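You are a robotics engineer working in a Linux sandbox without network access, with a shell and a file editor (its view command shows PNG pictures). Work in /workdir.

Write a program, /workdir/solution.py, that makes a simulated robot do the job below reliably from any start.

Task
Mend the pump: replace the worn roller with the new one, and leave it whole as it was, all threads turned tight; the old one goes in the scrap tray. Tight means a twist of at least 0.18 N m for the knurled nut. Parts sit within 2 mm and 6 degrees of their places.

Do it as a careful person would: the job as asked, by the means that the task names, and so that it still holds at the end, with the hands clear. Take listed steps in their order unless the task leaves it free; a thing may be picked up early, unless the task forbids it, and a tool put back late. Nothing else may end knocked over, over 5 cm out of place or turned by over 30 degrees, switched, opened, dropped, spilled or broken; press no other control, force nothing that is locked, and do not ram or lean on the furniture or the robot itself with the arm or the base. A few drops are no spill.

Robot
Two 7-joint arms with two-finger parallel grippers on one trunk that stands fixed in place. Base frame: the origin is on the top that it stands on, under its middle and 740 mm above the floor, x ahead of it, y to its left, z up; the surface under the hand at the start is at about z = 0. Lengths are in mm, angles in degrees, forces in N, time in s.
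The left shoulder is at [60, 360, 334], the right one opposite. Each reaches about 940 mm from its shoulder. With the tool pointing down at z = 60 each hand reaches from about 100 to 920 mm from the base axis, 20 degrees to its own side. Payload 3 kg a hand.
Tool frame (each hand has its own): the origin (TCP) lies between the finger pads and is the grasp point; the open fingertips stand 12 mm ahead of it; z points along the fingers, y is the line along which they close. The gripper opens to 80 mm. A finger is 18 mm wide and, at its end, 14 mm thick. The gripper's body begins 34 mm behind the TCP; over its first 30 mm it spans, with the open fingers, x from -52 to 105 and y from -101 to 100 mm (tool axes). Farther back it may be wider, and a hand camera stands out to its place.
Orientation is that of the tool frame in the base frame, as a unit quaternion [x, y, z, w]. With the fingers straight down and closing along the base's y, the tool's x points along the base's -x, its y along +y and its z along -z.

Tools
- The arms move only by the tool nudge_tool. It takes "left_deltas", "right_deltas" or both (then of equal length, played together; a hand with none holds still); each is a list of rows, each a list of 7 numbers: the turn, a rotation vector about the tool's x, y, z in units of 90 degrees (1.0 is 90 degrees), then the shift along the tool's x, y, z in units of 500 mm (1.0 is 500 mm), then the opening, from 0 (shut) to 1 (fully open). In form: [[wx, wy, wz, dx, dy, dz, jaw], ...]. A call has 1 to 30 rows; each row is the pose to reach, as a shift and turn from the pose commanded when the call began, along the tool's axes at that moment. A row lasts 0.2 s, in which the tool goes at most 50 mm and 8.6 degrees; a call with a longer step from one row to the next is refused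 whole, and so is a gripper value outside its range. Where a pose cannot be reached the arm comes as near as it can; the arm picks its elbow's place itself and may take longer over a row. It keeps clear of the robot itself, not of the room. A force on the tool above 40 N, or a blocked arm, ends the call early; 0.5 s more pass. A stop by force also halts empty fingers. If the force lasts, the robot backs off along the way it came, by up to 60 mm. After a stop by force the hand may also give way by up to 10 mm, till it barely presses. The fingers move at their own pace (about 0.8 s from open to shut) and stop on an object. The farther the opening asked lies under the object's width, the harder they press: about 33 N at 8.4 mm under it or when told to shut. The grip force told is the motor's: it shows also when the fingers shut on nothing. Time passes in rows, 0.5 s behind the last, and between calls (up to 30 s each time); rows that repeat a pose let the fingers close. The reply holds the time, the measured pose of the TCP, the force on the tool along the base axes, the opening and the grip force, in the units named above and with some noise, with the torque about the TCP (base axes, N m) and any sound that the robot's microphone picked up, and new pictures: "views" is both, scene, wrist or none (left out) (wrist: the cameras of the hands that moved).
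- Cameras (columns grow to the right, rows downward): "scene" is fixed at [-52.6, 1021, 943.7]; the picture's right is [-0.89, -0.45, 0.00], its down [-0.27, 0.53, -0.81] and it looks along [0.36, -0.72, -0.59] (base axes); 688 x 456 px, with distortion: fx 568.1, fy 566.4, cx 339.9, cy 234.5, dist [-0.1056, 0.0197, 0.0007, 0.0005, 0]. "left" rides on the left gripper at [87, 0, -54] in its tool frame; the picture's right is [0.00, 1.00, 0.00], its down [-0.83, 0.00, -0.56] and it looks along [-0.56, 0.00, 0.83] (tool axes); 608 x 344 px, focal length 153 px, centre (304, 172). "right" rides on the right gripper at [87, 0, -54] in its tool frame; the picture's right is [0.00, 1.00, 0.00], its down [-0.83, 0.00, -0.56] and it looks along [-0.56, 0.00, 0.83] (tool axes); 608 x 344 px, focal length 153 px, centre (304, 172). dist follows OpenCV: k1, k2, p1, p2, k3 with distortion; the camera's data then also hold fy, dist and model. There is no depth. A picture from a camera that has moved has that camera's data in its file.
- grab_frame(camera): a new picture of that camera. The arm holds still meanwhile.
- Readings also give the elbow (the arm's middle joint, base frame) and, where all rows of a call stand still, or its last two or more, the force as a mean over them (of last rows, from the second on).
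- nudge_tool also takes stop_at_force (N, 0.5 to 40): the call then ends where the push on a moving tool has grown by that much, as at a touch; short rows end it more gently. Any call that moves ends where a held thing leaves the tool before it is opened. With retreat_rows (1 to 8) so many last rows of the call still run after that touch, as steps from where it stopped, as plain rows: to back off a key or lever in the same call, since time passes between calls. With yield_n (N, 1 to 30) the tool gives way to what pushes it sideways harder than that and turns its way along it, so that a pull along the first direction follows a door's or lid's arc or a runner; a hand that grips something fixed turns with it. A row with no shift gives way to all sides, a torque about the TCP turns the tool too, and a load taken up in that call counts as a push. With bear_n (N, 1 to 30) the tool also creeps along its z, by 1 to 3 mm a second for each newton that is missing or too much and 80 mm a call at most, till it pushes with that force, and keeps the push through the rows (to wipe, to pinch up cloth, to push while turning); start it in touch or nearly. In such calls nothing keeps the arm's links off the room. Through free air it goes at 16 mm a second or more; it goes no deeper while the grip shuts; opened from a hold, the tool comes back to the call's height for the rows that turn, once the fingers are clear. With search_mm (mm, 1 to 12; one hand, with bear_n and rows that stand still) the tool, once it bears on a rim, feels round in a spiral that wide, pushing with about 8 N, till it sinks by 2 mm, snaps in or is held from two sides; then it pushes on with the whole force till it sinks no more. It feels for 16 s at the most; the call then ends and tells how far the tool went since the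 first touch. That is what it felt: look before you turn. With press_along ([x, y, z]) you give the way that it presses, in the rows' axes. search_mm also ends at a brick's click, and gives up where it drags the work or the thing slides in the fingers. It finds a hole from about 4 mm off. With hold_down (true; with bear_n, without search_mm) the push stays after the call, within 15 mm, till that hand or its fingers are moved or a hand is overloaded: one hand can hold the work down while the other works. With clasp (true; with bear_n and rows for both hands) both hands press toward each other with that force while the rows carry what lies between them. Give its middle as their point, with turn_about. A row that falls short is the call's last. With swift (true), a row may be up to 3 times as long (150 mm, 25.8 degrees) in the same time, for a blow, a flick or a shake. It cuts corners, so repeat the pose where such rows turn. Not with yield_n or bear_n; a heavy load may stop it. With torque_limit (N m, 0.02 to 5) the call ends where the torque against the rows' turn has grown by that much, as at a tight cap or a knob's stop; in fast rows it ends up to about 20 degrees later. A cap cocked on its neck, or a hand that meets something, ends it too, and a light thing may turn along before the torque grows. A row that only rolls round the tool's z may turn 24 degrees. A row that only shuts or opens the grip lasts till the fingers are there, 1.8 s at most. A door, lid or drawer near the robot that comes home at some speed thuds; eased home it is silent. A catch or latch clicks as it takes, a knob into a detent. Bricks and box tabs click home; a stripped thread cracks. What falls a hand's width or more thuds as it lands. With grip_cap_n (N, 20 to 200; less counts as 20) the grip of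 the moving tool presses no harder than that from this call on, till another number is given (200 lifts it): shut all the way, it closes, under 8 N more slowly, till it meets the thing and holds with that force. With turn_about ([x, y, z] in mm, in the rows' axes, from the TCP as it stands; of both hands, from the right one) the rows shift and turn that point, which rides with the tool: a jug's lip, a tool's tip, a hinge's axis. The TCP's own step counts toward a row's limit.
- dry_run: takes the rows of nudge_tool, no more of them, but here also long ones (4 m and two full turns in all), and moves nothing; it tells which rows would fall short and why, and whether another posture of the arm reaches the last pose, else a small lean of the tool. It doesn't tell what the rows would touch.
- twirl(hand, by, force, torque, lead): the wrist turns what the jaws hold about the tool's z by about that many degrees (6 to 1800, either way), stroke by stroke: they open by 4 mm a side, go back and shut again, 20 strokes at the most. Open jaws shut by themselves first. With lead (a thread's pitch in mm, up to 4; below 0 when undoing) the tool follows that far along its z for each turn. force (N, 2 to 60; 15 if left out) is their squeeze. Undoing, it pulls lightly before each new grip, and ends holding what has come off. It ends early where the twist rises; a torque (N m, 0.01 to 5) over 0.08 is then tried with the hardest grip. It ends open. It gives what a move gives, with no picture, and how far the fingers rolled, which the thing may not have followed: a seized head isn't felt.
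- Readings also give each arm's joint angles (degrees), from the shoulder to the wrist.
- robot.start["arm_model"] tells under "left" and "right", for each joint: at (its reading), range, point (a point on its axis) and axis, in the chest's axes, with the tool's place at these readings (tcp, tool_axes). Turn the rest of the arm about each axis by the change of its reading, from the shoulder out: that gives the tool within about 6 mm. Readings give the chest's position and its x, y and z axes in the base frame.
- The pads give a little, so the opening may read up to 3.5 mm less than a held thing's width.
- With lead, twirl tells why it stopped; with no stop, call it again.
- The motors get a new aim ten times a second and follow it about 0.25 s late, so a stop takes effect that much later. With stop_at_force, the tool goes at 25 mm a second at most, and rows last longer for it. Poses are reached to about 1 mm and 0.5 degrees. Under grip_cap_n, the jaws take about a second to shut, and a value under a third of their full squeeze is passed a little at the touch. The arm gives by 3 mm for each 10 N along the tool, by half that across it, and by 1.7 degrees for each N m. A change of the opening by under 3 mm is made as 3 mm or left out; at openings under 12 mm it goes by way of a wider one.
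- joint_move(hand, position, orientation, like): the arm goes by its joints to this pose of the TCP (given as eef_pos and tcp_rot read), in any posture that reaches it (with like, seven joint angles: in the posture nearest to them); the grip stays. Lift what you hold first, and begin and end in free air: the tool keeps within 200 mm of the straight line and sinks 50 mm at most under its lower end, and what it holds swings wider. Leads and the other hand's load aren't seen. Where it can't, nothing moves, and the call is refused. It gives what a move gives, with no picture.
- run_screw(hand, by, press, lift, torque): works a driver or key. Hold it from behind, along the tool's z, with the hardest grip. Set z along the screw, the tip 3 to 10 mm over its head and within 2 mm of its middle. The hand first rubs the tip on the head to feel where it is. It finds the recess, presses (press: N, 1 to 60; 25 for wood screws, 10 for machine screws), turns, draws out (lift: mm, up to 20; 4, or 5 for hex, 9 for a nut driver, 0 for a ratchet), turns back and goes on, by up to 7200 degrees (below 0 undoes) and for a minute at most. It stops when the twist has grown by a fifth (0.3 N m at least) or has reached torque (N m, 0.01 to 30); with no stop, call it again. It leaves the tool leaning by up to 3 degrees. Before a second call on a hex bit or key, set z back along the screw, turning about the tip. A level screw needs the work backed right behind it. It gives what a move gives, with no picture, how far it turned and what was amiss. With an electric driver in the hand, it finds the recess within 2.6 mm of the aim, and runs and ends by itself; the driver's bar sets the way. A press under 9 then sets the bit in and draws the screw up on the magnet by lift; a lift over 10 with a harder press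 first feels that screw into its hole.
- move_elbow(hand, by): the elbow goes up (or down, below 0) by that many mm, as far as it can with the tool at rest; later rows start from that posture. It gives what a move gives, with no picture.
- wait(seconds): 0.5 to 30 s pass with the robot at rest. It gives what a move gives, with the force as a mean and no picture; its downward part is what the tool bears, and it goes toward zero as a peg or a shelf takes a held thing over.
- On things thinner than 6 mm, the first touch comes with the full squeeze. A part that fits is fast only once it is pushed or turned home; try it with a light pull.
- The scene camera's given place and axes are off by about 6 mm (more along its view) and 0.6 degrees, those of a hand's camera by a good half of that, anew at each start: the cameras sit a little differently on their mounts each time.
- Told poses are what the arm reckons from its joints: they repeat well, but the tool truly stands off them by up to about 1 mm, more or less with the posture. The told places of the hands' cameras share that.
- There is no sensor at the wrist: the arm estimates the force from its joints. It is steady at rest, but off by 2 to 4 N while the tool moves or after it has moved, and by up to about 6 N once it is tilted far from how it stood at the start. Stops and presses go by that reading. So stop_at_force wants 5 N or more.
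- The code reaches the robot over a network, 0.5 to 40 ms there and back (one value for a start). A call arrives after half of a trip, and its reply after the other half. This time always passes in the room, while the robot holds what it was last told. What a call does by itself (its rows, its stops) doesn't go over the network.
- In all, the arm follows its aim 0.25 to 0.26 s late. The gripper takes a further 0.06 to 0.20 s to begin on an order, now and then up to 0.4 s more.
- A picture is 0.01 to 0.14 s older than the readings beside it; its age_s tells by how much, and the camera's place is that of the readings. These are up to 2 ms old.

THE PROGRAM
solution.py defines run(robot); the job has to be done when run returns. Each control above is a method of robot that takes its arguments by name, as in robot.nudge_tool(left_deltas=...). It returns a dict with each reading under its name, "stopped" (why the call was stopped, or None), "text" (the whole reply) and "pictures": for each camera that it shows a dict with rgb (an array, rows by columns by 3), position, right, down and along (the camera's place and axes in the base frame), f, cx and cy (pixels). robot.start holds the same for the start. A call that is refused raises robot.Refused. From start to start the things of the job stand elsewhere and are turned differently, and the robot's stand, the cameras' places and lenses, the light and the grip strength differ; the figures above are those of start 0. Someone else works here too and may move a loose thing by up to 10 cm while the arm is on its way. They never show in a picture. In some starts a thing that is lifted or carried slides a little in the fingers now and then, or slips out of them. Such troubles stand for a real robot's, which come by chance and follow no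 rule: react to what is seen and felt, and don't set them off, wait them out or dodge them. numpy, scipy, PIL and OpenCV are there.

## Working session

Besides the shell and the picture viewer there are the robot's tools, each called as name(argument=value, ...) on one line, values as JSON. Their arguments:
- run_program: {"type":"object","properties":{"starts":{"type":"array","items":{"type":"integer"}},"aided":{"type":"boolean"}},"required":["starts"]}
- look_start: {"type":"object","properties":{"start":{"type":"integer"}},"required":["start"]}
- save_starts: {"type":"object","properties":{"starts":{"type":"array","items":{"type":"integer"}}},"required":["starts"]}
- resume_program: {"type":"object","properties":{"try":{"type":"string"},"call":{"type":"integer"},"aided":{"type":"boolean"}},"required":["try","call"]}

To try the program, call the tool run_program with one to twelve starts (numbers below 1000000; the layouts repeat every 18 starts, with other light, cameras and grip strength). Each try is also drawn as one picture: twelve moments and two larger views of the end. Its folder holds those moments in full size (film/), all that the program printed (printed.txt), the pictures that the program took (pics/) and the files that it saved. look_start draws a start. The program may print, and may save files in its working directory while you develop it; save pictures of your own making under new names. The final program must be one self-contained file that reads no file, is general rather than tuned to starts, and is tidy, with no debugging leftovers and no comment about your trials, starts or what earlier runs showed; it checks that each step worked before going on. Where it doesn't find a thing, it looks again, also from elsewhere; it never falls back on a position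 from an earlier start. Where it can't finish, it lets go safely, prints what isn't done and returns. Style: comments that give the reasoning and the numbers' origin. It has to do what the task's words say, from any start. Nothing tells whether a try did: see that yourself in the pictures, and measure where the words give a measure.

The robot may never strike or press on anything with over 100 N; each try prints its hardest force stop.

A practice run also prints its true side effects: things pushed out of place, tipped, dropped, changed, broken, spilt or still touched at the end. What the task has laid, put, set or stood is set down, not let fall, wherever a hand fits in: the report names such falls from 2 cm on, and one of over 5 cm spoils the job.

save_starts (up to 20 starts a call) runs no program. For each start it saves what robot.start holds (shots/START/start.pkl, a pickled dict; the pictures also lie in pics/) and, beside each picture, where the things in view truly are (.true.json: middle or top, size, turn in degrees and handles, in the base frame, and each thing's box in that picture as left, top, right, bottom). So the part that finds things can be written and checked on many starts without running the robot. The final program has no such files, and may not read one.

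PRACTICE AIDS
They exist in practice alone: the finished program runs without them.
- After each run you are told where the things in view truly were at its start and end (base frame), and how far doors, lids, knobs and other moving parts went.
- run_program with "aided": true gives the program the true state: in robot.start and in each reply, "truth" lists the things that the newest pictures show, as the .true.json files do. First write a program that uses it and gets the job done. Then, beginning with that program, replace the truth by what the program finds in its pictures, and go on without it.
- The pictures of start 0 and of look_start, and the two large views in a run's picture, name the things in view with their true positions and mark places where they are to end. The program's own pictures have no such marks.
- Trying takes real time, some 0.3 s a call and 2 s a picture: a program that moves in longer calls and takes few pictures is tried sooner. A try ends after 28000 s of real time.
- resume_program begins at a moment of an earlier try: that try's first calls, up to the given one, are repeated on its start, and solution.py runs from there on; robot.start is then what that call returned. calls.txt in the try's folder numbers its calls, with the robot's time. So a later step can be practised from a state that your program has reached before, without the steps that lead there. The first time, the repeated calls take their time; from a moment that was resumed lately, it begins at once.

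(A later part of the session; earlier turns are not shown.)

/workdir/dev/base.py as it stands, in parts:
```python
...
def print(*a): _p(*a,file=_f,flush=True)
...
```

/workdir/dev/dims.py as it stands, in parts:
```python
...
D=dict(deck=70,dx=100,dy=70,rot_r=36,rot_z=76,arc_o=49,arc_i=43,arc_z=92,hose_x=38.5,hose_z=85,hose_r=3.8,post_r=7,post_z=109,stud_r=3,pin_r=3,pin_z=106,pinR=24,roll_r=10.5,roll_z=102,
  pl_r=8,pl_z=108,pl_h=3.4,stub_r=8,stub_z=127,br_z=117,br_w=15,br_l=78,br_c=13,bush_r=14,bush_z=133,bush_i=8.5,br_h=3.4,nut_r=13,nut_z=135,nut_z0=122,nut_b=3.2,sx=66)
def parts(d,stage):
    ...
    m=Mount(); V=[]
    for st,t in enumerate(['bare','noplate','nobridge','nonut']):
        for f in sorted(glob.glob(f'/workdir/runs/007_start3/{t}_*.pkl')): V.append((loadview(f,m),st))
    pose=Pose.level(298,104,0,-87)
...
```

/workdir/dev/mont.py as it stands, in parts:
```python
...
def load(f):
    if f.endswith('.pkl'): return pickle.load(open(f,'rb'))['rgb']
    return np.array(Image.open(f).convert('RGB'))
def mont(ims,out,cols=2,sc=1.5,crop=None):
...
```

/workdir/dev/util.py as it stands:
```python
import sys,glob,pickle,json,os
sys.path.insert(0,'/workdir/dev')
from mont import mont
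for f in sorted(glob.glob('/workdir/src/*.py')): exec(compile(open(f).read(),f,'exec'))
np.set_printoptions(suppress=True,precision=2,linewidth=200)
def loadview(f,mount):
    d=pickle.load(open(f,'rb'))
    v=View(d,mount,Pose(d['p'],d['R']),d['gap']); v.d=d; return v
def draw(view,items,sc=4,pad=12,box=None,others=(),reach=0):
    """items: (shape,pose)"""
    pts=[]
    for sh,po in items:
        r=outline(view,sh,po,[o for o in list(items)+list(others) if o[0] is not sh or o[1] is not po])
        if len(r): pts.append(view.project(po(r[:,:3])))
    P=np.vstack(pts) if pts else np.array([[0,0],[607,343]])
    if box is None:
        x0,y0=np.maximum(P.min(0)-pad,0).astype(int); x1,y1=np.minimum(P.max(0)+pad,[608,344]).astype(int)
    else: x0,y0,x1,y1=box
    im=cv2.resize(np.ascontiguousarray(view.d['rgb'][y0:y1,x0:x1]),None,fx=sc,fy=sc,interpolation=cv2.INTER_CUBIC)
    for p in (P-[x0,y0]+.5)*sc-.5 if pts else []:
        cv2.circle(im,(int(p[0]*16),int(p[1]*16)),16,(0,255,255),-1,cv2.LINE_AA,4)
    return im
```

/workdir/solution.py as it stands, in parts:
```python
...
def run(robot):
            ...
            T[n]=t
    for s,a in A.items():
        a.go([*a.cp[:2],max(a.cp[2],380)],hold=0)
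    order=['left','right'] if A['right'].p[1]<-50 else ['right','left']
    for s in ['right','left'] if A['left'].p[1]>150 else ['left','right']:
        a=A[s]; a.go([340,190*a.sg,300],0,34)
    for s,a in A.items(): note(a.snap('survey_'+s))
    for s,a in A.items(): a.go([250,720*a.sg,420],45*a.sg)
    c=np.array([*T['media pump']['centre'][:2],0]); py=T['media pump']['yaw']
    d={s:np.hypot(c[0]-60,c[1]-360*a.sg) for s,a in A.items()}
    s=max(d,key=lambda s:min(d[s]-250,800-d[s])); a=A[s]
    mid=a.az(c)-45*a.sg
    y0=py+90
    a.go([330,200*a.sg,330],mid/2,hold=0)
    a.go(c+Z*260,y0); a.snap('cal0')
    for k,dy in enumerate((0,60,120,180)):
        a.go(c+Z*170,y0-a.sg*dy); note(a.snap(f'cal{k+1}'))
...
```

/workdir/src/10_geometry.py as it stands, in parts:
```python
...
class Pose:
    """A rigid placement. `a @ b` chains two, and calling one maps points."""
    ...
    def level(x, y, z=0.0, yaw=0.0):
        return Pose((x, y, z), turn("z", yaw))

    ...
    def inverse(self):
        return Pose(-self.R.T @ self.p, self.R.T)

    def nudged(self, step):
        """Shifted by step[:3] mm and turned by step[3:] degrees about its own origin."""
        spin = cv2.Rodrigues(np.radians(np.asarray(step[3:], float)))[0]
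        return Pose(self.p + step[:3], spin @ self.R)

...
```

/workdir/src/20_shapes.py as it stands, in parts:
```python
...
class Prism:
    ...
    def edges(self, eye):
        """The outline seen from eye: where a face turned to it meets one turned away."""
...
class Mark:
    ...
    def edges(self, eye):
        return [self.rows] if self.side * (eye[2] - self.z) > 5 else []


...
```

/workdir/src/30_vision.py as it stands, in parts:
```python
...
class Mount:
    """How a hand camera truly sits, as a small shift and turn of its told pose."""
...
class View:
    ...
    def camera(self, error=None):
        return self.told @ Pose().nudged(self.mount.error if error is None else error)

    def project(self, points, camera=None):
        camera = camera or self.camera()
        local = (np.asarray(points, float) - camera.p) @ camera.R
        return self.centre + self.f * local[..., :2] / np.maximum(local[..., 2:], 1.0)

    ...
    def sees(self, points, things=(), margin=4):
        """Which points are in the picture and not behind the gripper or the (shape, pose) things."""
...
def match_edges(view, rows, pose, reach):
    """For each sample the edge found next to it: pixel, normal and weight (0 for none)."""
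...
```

View /workdir/pics/m.png

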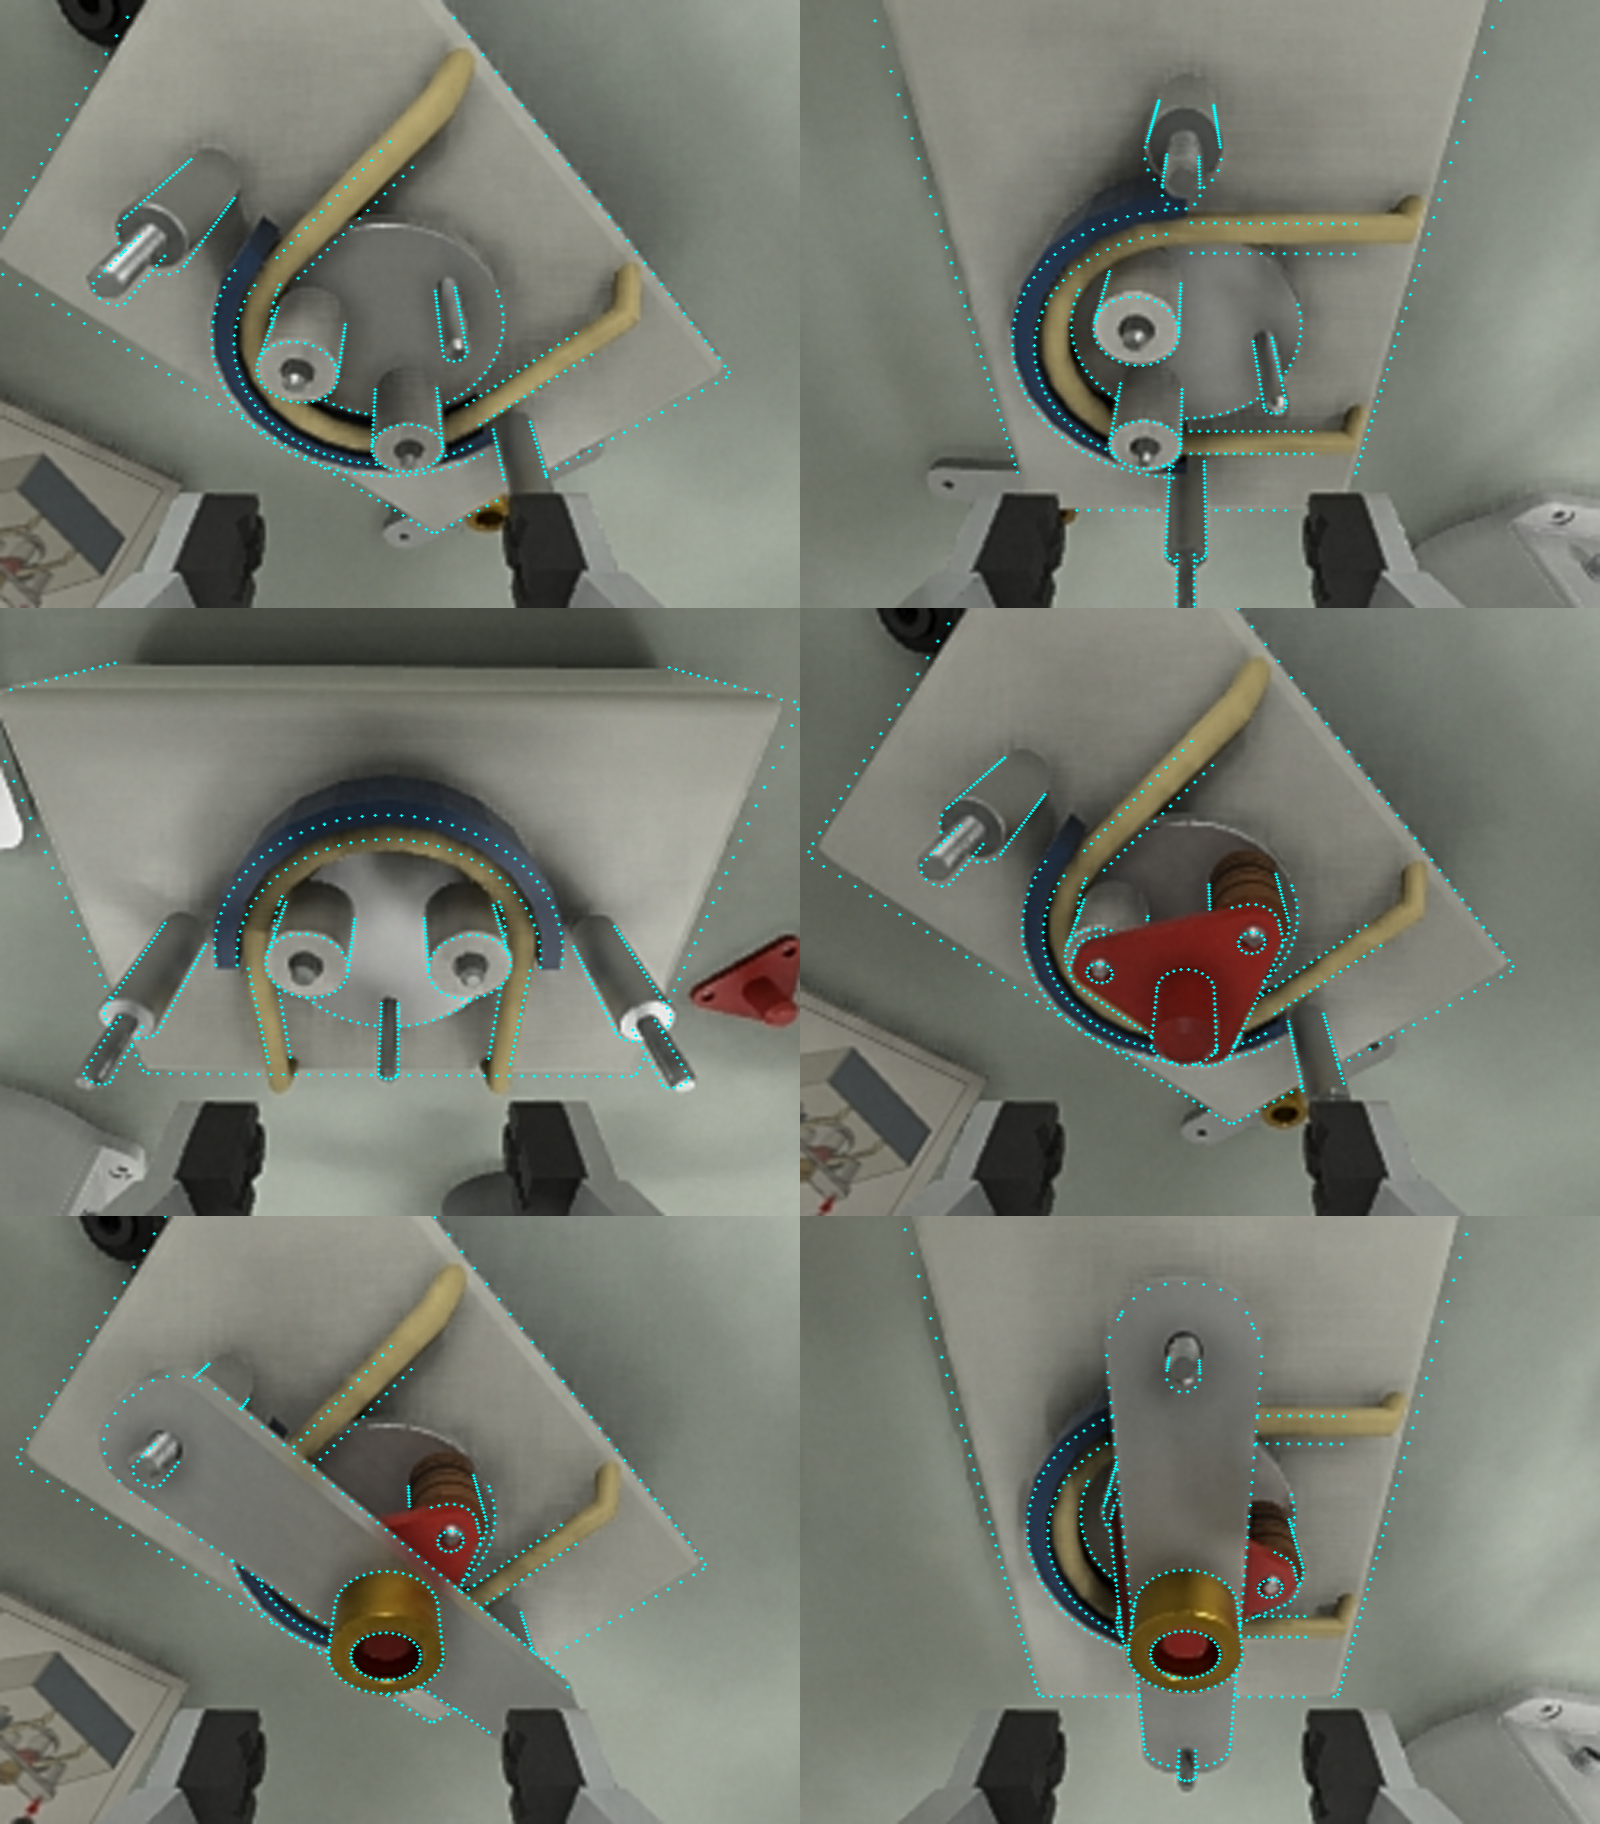

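```bash
cd /workdir/dev; cat > dims2.py <<'E'
from dims import *
import scipy.sparse as sp, scipy.sparse.linalg as sl
D.update(deck=67,hose_x=40,hose_r=3,arc_o=50,arc_i=44,arc_z=90,rot_r=35,f=0.,cx=0.,cy=0.)
fixed={'dx','dy','sx','roll_z','nut_z','bush_z','br_z','pin_z'}
keys=[k for k in D if k not in fixed]
sets=[]
m=Mount(); V=[]
for st,t in enumerate(['bare','noplate','nobridge','nonut']):
    for f in sorted(glob.glob(f'/workdir/runs/007_start3/{t}_*.pkl')): V.append((loadview(f,m),st))
sets.append([m,V,Pose.level(298,104,0,-87),'007',(298,104,-87)])
for r in sorted(glob.glob('/workdir/runs/00[89]*/T.pkl')):
    t=pickle.load(open(r,'rb'))['media pump']; m=Mount()
    sets.append([m,[(loadview(r.replace('T.pkl',f'cal{k}.pkl'),m),4) for k in range(5)],Pose.level(*t['centre'][:2],0,t['yaw']),r[14:26],(*t['centre'][:2],t['yaw'])])
for S in sets:
    m,V=S[:2]; st=V[-1][1]
    S[2],q=fit([v for v,s in V if s==st],list(parts(D,st).values()),S[2],mount=m,reaches=(10,8,6,4,3,2,2)); m.known=True
def raw(d,st,eye): return np.vstack([r for s in parts(d,st).values() for r in s.edges(eye)])
for it,reach in enumerate((4,3,2,2,2)):
    nk=len(keys); nv=sum(len(S[1]) for S in sets); n=nk+9*len(sets)+3*nv; H=np.zeros((n,n)); g=np.zeros(n); iv=0
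    P0={st:list(parts(D,st).values()) for st in range(5)}
    P1={(st,k,e):list(parts({**D,k:D[k]+e},st).values()) for st in range(5) for k in keys for e in(1e-3,-1e-3)}
    allr=[]
    for si,(m,V,pose,name,_) in enumerate(sets):
        for v,st in V:
            if not hasattr(v,'off'): v.off=np.zeros(3); v.f0=v.f; v.c0=v.centre.copy(); v.p0=v.told.p.copy()
            v.f=v.f0+D['f']; v.centre=v.c0+[D['cx'],D['cy']]; v.told.p=v.p0+v.off
            eye=pose.inverse()(v.camera().p); rw=lambda sh:np.vstack([r for s in sh for r in s.edges(eye)])
            R0=rw(P0[st]); ok=v.sees(pose(R0[:,:3]),[(P0[st],pose)]); rows=R0[ok]
            found,nrm,w=match_edges(v,rows,pose,reach)
            res=lambda pts,po=pose,e=None:((v.project(po(pts),v.camera(e))-found)*nrm).sum(1)
            r=res(rows[:,:3]); J=np.zeros((len(r),n))
            for j,k in enumerate(keys):
                if k=='f': J[:,j]=((v.project(pose(rows[:,:3]))-v.centre)/v.f*nrm).sum(1); continue
                if k in('cx','cy'): J[:,j]=nrm[:,int(k=='cy')]; continue
                for e in (1e-3,-1e-3):
                    R1=rw(P1[st,k,e])
                    if R1.shape==R0.shape and np.abs(R1[:,:3]-R0[:,:3]).max()<.05: J[:,j]=(res(R1[ok,:3])-r)/e; break
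            b=nk+9*si
            for j in range(6): J[:,b+j]=(res(rows[:,:3],e=m.error+.01*np.eye(6)[j])-r)/.01
            for j,a in enumerate((0,1,5)): J[:,b+6+j]=(res(rows[:,:3],pose.nudged(.01*np.eye(6)[a]))-r)/.01
            for j in range(3): J[:,nk+9*len(sets)+3*iv+j]=-(res(rows[:,:3],pose.nudged(.01*np.eye(6)[j]))-r)/.01
            ww=w/(1+(r/(.25*reach))**2); H+=J.T@(J*ww[:,None]); g+=J.T@(ww*r); allr.append(r[w>.3])
            for j in range(3): i=nk+9*len(sets)+3*iv+j; H[i,i]+=1/.1**2; g[i]+=v.off[j]/.1**2
            iv+=1
        for j in range(6): H[b+j,b+j]+=1/MOUNT[j]**2; g[b+j]+=m.error[j]/MOUNT[j]**2
    x=-np.linalg.solve(H+np.eye(n)*.01,g); iv=0
    for j,k in enumerate(keys): D[k]+=x[j]
    for si,S in enumerate(sets):
        b=nk+9*si; S[0].error=S[0].error+x[b:b+6]; S[2]=S[2].nudged(np.array([x[b+6],x[b+7],0,0,0,x[b+8]]))
        for v,st in S[1]: v.off+=x[nk+9*len(sets)+3*iv:][:3]; iv+=1
    print(it,np.median(np.abs(np.concatenate(allr))))
print({k:round(float(v),2) for k,v in D.items()})
for m,V,pose,name,t in sets: print(name,V[0][0].d['side'],m.error,np.array([*pose.p[:2],pose.yaw])-t,'off',np.abs([v.off for v,_ in V]).max(0))
pickle.dump((D,[(S[3],S[0].error,S[2].p,S[2].yaw) for S in sets]),open('dims.pkl','wb'))
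m,V,pose=sets[0][:3]
mont([draw(V[i][0],[(list(parts(D,V[i][1]).values()),pose)],sc=3.2,box=(180,70,430,260)) for i in (3,4,1,13)],'/workdir/pics/m.png',2,1)
E
time python3 dims2.py
```

```text
0 0.5438685182881523
1 0.25470500451333244
2 0.2301750957815012
3 0.22456488721409346
4 0.22342877023612173
{'deck': 64.48, 'dx': 100.0, 'dy': 70.0, 'rot_r': 35.4, 'rot_z': 76.15, 'arc_o': 49.86, 'arc_i': 42.33, 'arc_z': 86.86, 'hose_x': 39.62, 'hose_z': 83.13, 'hose_r': 3.68, 'post_r': 6.91, 'post_z': 108.62, 'stud_r': 2.92, 'pin_r': 2.83, 'pin_z': 106.0, 'pinR': 24.09, 'roll_r': 10.51, 'roll_z': 102.0, 'pl_r': 7.49, 'pl_z': 106.58, 'pl_h': 2.99, 'stub_r': 7.75, 'stub_z': 126.4, 'br_z': 117.0, 'br_w': 14.93, 'br_l': 77.91, 'br_c': 12.58, 'bush_r': 13.43, 'bush_z': 133.0, 'bush_i': 8.32, 'br_h': 3.4, 'nut_r': 12.55, 'nut_z': 135.0, 'nut_z0': 123.18, 'nut_b': 3.09, 'sx': 66.0, 'f': -0.49, 'cx': 0.08, 'cy': -0.17}
007 right [ 2.36 -3.28  3.35  0.35  0.18  0.07] [ 0.04  0.16 -0.33] off [0.41 0.26 0.14]
008_start0/T right [-2.15 -3.37  0.95  0.23  0.01  0.04] [-0.66  0.3   0.11] off [0.11 0.09 0.07]
008_start4/T right [ 0.56  1.75  1.29  0.34 -0.26 -0.16] [ 0.88  0.27 -0.09] off [0.05 0.03 0.04]
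008_start6/T right [ 0.52 -4.26 -1.69  0.04 -0.03 -0.02] [-0.21 -0.3  -0.34] off [0.1  0.09 0.05]
008_start9/T left [ 3.26  0.01 -0.6   0.24  0.48  0.2 ] [-0.07 -0.31 -0.35] off [0.14 0.08 0.07]
009_start1/T right [ 3.8  -0.27 -0.66  0.11  0.11  0.1 ] [-0.1   0.37 -0.45] off [0.11 0.06 0.07]
009_start10/ right [ 3.98 -1.23 -4.14  0.27  0.1  -0.06] [-0.41 -0.42 -0.43] off [0.1  0.09 0.09]
009_start11/ right [ 0.25  2.63  2.6   0.02 -0.03 -0.  ] [ 0.25  0.11 -0.26] off [0.07 0.08 0.1 ]
009_start12/ right [-1.01  0.83  1.16  0.33  0.12  0.1 ] [ 0.88  0.98 -0.52] off [0.04 0.07 0.03]
009_start14/ left [ 3.45  1.18  6.54  0.12 -0.08 -0.17] [ 0.23 -0.44 -0.48] off [0.13 0.11 0.09]
009_start15/ right [-2.51  1.8  -9.37 -0.2   0.39  0.32] [-0.21  0.09 -0.09] off [0.05 0.06 0.08]
009_start16/ left [-2.16 -0.67  0.23 -0.06 -0.19 -0.05] [-0.16 -0.27 -0.14] off [0.07 0.1  0.1 ]
009_start17/ right [-1.52 -0.05  1.04  0.37 -0.13  0.  ] [ 0.15 -0.1  -0.06] off [0.08 0.12 0.06]
009_start2/T right [ 0.95 -3.02  4.96  0.2   0.29  0.24] [-0.67  0.18 -0.06] off [0.08 0.06 0.1 ]
009_start5/T right [-2.92 -0.04  1.84  0.38 -0.15 -0.03] [-0.3  -0.07  0.32] off [0.11 0.08 0.08]
009_start7/T right [-0.3  -1.16 -2.92  0.35  0.03  0.03] [-0.26 -0.02  0.3 ] off [0.12 0.1  0.05]
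009_start8/T right [ 1.46  1.83  1.04 -0.02  0.09  0.05] [-0.62 -0.49 -0.21] off [0.17 0.33 0.11]
real	0m44.244s
user	1m18.141s
sys	0m0.403s
```

```bash
cd /workdir; ls; ls dev src; wc -l src/* dev/*.py
```

```text
dev
pics
runs
shots
solution.py
src
start0
tab.py
dev:
base.py
dims.pkl
dims.py
dims2.py
mont.py
util.py

src:
10_geometry.py
20_shapes.py
30_vision.py
   63 src/10_geometry.py
  130 src/20_shapes.py
  159 src/30_vision.py
   58 dev/base.py
   36 dev/dims.py
   56 dev/dims2.py
   19 dev/mont.py
   22 dev/util.py
  543 total
```

```bash
cd /workdir; cat src/10_geometry.py src/20_shapes.py src/30_vision.py
```

```text
import cv2
import numpy as np
from scipy.optimize import least_squares
from scipy.spatial.transform import Rotation


# ------------------------------------------------------------------ geometry

UP = np.array([0.0, 0.0, 1.0])


def turn(axis, degrees):
    return Rotation.from_euler(axis, degrees, degrees=True).as_matrix()


def wrap(degrees, period=360.0):
    return (degrees + period / 2) % period - period / 2


def unit(v):
    return v / (np.linalg.norm(v, axis=-1, keepdims=True) + 1e-12)


def heading(v):
    return float(np.degrees(np.arctan2(v[1], v[0])))


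def flat_distance(a, b):
    return float(np.hypot(a[0] - b[0], a[1] - b[1]))


class Pose:
    """A rigid placement. `a @ b` chains two, and calling one maps points."""

    def __init__(self, p=(0, 0, 0), R=None):
        self.p = np.array(p, float)
        self.R = np.eye(3) if R is None else np.array(R, float)

    @staticmethod
    def level(x, y, z=0.0, yaw=0.0):
        return Pose((x, y, z), turn("z", yaw))

    def __call__(self, points):
        return np.asarray(points, float) @ self.R.T + self.p

    def __matmul__(self, other):
        return Pose(self(other.p), self.R @ other.R)

    def inverse(self):
        return Pose(-self.R.T @ self.p, self.R.T)

    def nudged(self, step):
        """Shifted by step[:3] mm and turned by step[3:] degrees about its own origin."""
        spin = cv2.Rodrigues(np.radians(np.asarray(step[3:], float)))[0]
        return Pose(self.p + step[:3], spin @ self.R)

    @property
    def yaw(self):
        return heading(self.R[:, 0])

    @property
    def tilt(self):
        return float(np.degrees(np.arccos(np.clip(self.R[2, 2], -1, 1))))


# -------------------------------------------------------------------- shapes

# Colour directions in which the inside of an outline exceeds its outside.
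# Differences of channels ignore shading; ANY takes every kind of step.
DARK = (-0.58, -0.58, -0.58)
RED = (1.0, -0.6, -0.4)
YELLOW = (0.8, 0.5, -1.3)
BLUE = (-1.3, -0.1, 0.9)
ANY = (0.0, 0.0, 0.0)


def ring(corners, radius, spacing):
    """Points and outward normals round a convex polygon grown by a radius."""
    corners = np.array(corners, float).reshape(-1, 2)
    if len(corners) == 1:
        count = max(12, int(2 * np.pi * radius / spacing))
        angles = (np.arange(count) + 0.5) * 2 * np.pi / count
        normals = np.c_[np.cos(angles), np.sin(angles)]
        return corners + radius * normals, normals
    points, normals = [], []
    for i, here in enumerate(corners):
        after = corners[(i + 1) % len(corners)]
        begin = np.radians(heading(here - corners[i - 1]) - 90)
        sweep = np.radians((heading(after - here) - heading(here - corners[i - 1])) % 360)
        count = max(2, int(sweep * radius / spacing))
        for a in begin + sweep * (np.arange(count) + 0.5) / count:
            normals.append([np.cos(a), np.sin(a)])
            points.append(here + radius * np.array(normals[-1]))
        side = np.array([np.cos(begin + sweep), np.sin(begin + sweep)])
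        count = max(1, int(np.linalg.norm(after - here) / spacing))
        for t in (np.arange(count) + 0.5) / count:
            normals.append(side)
            points.append(here + t * (after - here) + radius * side)
    return np.array(points), np.array(normals)


def lifted(xy, z):
    return np.c_[xy, np.full(len(xy), float(z))]


def samples(points, along, out, colour):
    """Edge samples, a row each: place, tangent, outward direction, colour step."""
    points = np.asarray(points, float).reshape(-1, 3)
    return np.hstack([points] + [np.broadcast_to(v, points.shape) for v in (along, out, colour)])


class Prism:
    """A convex solid: a rounded polygon drawn out along z. Without a colour it only hides."""

    def __init__(self, corners, radius, z0, z1, colour=None, spacing=2.0, foot=True, crease=False):
        self.xy, self.normals = ring(corners, radius, spacing)
        self.z0, self.z1, self.colour = z0, z1, colour
        self.spacing, self.foot, self.crease = spacing, foot, crease
        _, keep = np.unique(np.round(np.arctan2(*self.normals.T[::-1]) / 0.2), return_index=True)
        sides = np.c_[self.normals[keep], np.zeros(len(keep)), (self.xy * self.normals).sum(1)[keep]]
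        self.planes = np.vstack([sides, [0, 0, 1, z1], [0, 0, -1, -z0]])

    def edges(self, eye):
        """The outline seen from eye: where a face turned to it meets one turned away."""
        if self.colour is None:
            return []
        facing = ((eye[:2] - self.xy) * self.normals).sum(1)
        front = facing > 0
        out = lifted(self.normals, 0)
        along = np.cross(UP, out)
        rows = []
        for z, sign in ((self.z1, 1), (self.z0, -1))[:2 if self.foot else 1]:
            seen = sign * (eye[2] - z) > 0
            rim = front != seen
            rows.append(samples(lifted(self.xy[rim], z), along[rim], out[rim] + sign * UP, self.colour))
            if seen and self.crease:
                rows.append(samples(lifted(self.xy[front], z), along[front], out[front], ANY))
        count = max(1, int((self.z1 - self.z0) / self.spacing))
        heights = self.z0 + (self.z1 - self.z0) * (np.arange(count) + 0.5) / count
        for i in np.flatnonzero(front != np.roll(front, 1)):
            t = facing[i] / (facing[i] - facing[i - 1])
            xy = self.xy[i] + t * (self.xy[i - 1] - self.xy[i])
            rows.append(samples(np.c_[np.tile(xy, (count, 1)), heights], UP, out[i], self.colour))
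        return rows

    def hides(self, points, eye, grow):
        """Whether the solid, grown by some mm, lies between each point and the eye."""
        room = self.planes[:, 3] + grow - points @ self.planes[:, :3].T
        rate = (eye - points) @ self.planes[:, :3].T
        t = room / np.where(np.abs(rate) < 1e-9, 1e-9, rate)
        enter = np.where(rate < 0, t, 0).max(1)
        leave = np.where(rate >= 0, t, 1).min(1)
        return np.maximum(enter, 0.004) < leave


def cylinder(x, y, radius, z0, z1, colour=None, **options):
    return Prism([(x, y)], radius, z0, z1, colour, **options)


def box(x0, x1, y0, y1, z0, z1, radius=0.5, colour=None, **options):
    x0, x1, y0, y1 = x0 + radius, x1 - radius, y0 + radius, y1 - radius
    return Prism([(x0, y0), (x1, y0), (x1, y1), (x0, y1)], radius, z0, z1, colour, **options)


class Mark:
    """A circle, or an arc of one, on a face that looks up (side 1) or down (side -1)."""

    planes = None

    def __init__(self, x, y, radius, z, colour, side=1, arc=(0, 360), spacing=1.5, inward=False):
        xy, normals = ring([(x, y)], radius, spacing)
        keep = (np.degrees(np.arctan2(normals[:, 1], normals[:, 0])) - arc[0]) % 360 <= arc[1] - arc[0]
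        out = lifted(normals[keep], 0)
        self.rows = samples(lifted(xy[keep], z), np.cross(UP, out), -out if inward else out, colour)
        self.z, self.side = z, side

    def edges(self, eye):
        return [self.rows] if self.side * (eye[2] - self.z) > 5 else []


class Hose:
    """A round hose along a line of points: its two flanks as the eye sees them."""

    planes = None

    def __init__(self, line, radius, colour):
        line = np.array(line, float)
        self.points, self.along = (line[1:] + line[:-1]) / 2, unit(np.diff(line, axis=0))
        self.radius, self.colour = radius, colour

    def edges(self, eye):
        out = unit(np.cross(self.along, eye - self.points))
        return [samples(self.points + s * self.radius * out, self.along, s * out, self.colour) for s in (1, -1)]


# ------------------------------------------------------------------ pictures

class Mount:
    """How a hand camera truly sits, as a small shift and turn of its told pose."""

    def __init__(self):
        self.error = np.zeros(6)
        self.known = False


def gripper_solids(gap):
    """The fingers and the gripper's body in the tool frame, as they block the camera's view."""
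    solids = [box(-32, 32, -102, 102, -90, -34)]
    for side in (-1, 1):
        for x, near, far, z0, z1 in ((9, 0, 15, -10, 12), (10, 5, 21, -22, -8), (11, 6, 28, -36, -20)):
            y0, y1 = sorted((side * (gap / 2 + near), side * (gap / 2 + far)))
            solids.append(box(-x, x, y0, y1, z0, z1))
    return solids


class View:
    """One hand-camera picture, with the poses of the camera and the tool."""

    def __init__(self, picture, mount, tool, gap):
        self.rgb = cv2.GaussianBlur(np.asarray(picture["rgb"], np.float32), (0, 0), 0.5)
        axes = np.array([picture["right"], picture["down"], picture["along"]], float).T
        self.told = Pose(picture["position"], Rotation.from_matrix(axes).as_matrix())
        self.f, self.centre = picture["f"], np.array([picture["cx"], picture["cy"]], float) - 0.5
        self.mount, self.tool, self.gripper = mount, tool, gripper_solids(gap)

    def camera(self, error=None):
        return self.told @ Pose().nudged(self.mount.error if error is None else error)

    def project(self, points, camera=None):
        camera = camera or self.camera()
        local = (np.asarray(points, float) - camera.p) @ camera.R
        return self.centre + self.f * local[..., :2] / np.maximum(local[..., 2:], 1.0)

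    def on_plane(self, pixels, z):
        """Where the rays through these pixels meet the level plane at height z."""
        camera = self.camera()
        slopes = (np.asarray(pixels, float) - self.centre) / self.f
        rays = np.concatenate([slopes, np.ones(slopes.shape[:-1] + (1,))], -1) @ camera.R.T
        return camera.p + rays * (z - camera.p[2]) / np.minimum(rays[..., 2:], -1e-3)

    def sees(self, points, things=(), margin=4):
        """Which points are in the picture and not behind the gripper or the (shape, pose) things."""
        points = np.asarray(points, float).reshape(-1, 3)
        camera, pixels = self.camera(), self.project(points)
        height, width = self.rgb.shape[:2]
        clear = ((points - camera.p) @ camera.R[:, 2] > 20) & (pixels >= margin).all(1)
        clear &= (pixels[:, 0] < width - margin) & (pixels[:, 1] < height - margin)
        slack = 0.8 if self.mount.known else 4.0
        for shape, pose, grow in [(self.gripper, self.tool, slack)] + [(s, p, -0.3) for s, p in things]:
            back = pose.inverse()
            local, eye = back(points), back(camera.p)
            for solid in shape:
                if solid.planes is not None and clear.any():
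                    clear[clear] = ~solid.hides(local[clear], eye, grow)
        return clear

    def colours(self, pixels):
        """The colours at these pixel places, interpolated."""
        pixels = np.asarray(pixels, np.float32)
        flat = pixels.reshape(-1, 2)
        padded = np.resize(flat, (len(flat) // 512 + 1, 512, 2))
        found = cv2.remap(self.rgb, padded, None, cv2.INTER_CUBIC, borderMode=cv2.BORDER_REPLICATE)
        return found.reshape(-1, 3)[:len(flat)].reshape(pixels.shape[:-1] + (3,))


# -------------------------------------------------------------- edge fitting

def outline(view, shape, pose, others=()):
    """The edge samples of a shape that this view shows, in the shape's frame."""
    eye = pose.inverse()(view.camera().p)
    rows = np.vstack([np.zeros((0, 12))] + [r for solid in shape for r in solid.edges(eye)])
    return rows[view.sees(pose(rows[:, :3]), [(shape, pose), *others])]


def edge_profiles(view, rows, pose, reach):
    """The colour step across each sample, at half-pixel offsets up to `reach` either way."""
    pixels = view.project(pose(rows[:, :3]))
    along = unit(view.project(pose(rows[:, :3] + 0.1 * rows[:, 3:6])) - pixels)
    normals = along[:, ::-1] * (1, -1)
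    outward = view.project(pose(rows[:, :3] + 0.1 * rows[:, 6:9])) - pixels
    normals *= np.where((normals * outward).sum(1) < 0, -1, 1)[:, None]
    offsets = np.arange(-2 * reach - 2, 2 * reach + 3) / 2
    places = pixels[:, None] + offsets[None, :, None] * normals[:, None]
    colour = sum(view.colours(places + k * along[:, None]) for k in (-0.8, 0, 0.8)) / 3
    steps = colour[:, :-4] - colour[:, 4:]
    grey = steps.mean(2, keepdims=True)
    size = np.sqrt(3 * grey[..., 0] ** 2 + 4 * ((steps - grey) ** 2).sum(2))
    signed = np.einsum("nkc,nc->nk", steps, rows[:, 9:])
    return pixels, normals, offsets[2:-2], np.where(rows[:, 9:].any(1)[:, None], signed, size)


def match_edges(view, rows, pose, reach):
    """For each sample the edge found next to it: pixel, normal and weight (0 for none)."""
    pixels, normals, offsets, steps = edge_profiles(view, rows, pose, reach)
    middle = steps[:, 1:-1]
    peaks = (middle >= steps[:, :-2]) & (middle > steps[:, 2:]) & (middle > 0)
    # A near edge beats a stronger one at the end of the search.
    liking = np.sqrt(np.abs(middle)) * np.exp(-(offsets[1:-1] / reach) ** 2) * peaks
    index, k = np.arange(len(rows)), liking.argmax(1) + 1
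    before, top, after = (steps[index, k + d] for d in (-1, 0, 1))
    shift = offsets[k] + 0.25 * (before - after) / np.minimum(before - 2 * top + after, -1e-6)
    # Steps under 6 grey levels are grain; from 30 on an edge counts fully.
    weight = np.clip((top - 6) / 24, 0, 1) * (liking.max(1) > 0)
    return pixels + np.clip(shift, -reach, reach)[:, None] * normals, normals, weight


LEVEL = (30, 30, 0, 0, 0, 20)        # a thing that stands level: x, y and yaw are open
ROUND = (30, 30, 0, 0, 0, 0)         # the same where its yaw does not show
MOUNT = (4, 4, 4, 0.4, 0.4, 0.4)     # a hand camera's mounting error, as the task gives it


def fit(views, shape, pose, spread=LEVEL, others=(), reaches=(5, 3, 2, 2), mount=None):
    """Moves a shape until its outline lies on the edges in the views.

    `spread` tells how far each of x, y, z and the three turns may be off (0 holds it).
    With `mount`, that camera's error is fitted too. Returns the pose and the share
    of the outline that was found within a pixel.
    """
    spread = np.array(spread, float)
    free, start, step = spread > 0, pose, np.zeros(6)
    for reach in reaches:
        matches = []
        for view in views:
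            rows = outline(view, shape, pose, others)
            if len(rows):
                matches.append((view, rows[:, :3], *match_edges(view, rows, pose, reach)))
        if sum((m[4] > 0).sum() for m in matches) < 8:
            return pose, 0.0

        def misses(x):
            step[free] = x[:free.sum()]
            trial, error = start.nudged(step), x[free.sum():] if mount else None
            return np.concatenate([((view.project(trial(points), view.camera(error)) - found) * normals).sum(1)
                                   for view, points, found, normals, _ in matches])

        # Gauss-Newton with Cauchy weights; neighbouring samples share their errors,
        # so each counts as good to about a pixel against the spreads.
        weights = np.concatenate([m[4] for m in matches])
        prior = 1 / np.r_[spread[free], MOUNT if mount else ()] ** 2
        x = np.r_[step[free], mount.error if mount else ()]
        miss = misses(x)
        slopes = np.array([(misses(x + 0.01 * e) - miss) / 0.01 for e in np.eye(len(x))]).reshape(-1, len(miss)).T
        change = np.zeros(len(x))
        for scale in np.geomspace(reach, 0.2 * reach, 6):
            w = weights / (1 + ((miss + slopes @ change) / scale) ** 2)
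            change = -np.linalg.solve(slopes.T @ (slopes * w[:, None]) + np.diag(prior),
                                      slopes.T @ (w * miss) + prior * x)
        miss = misses(x + change)
        pose = start.nudged(step)
        if mount:
            mount.error = (x + change)[free.sum():]
    return pose, float(np.mean((np.abs(miss) < 1.0) & (weights > 0.1)))
```

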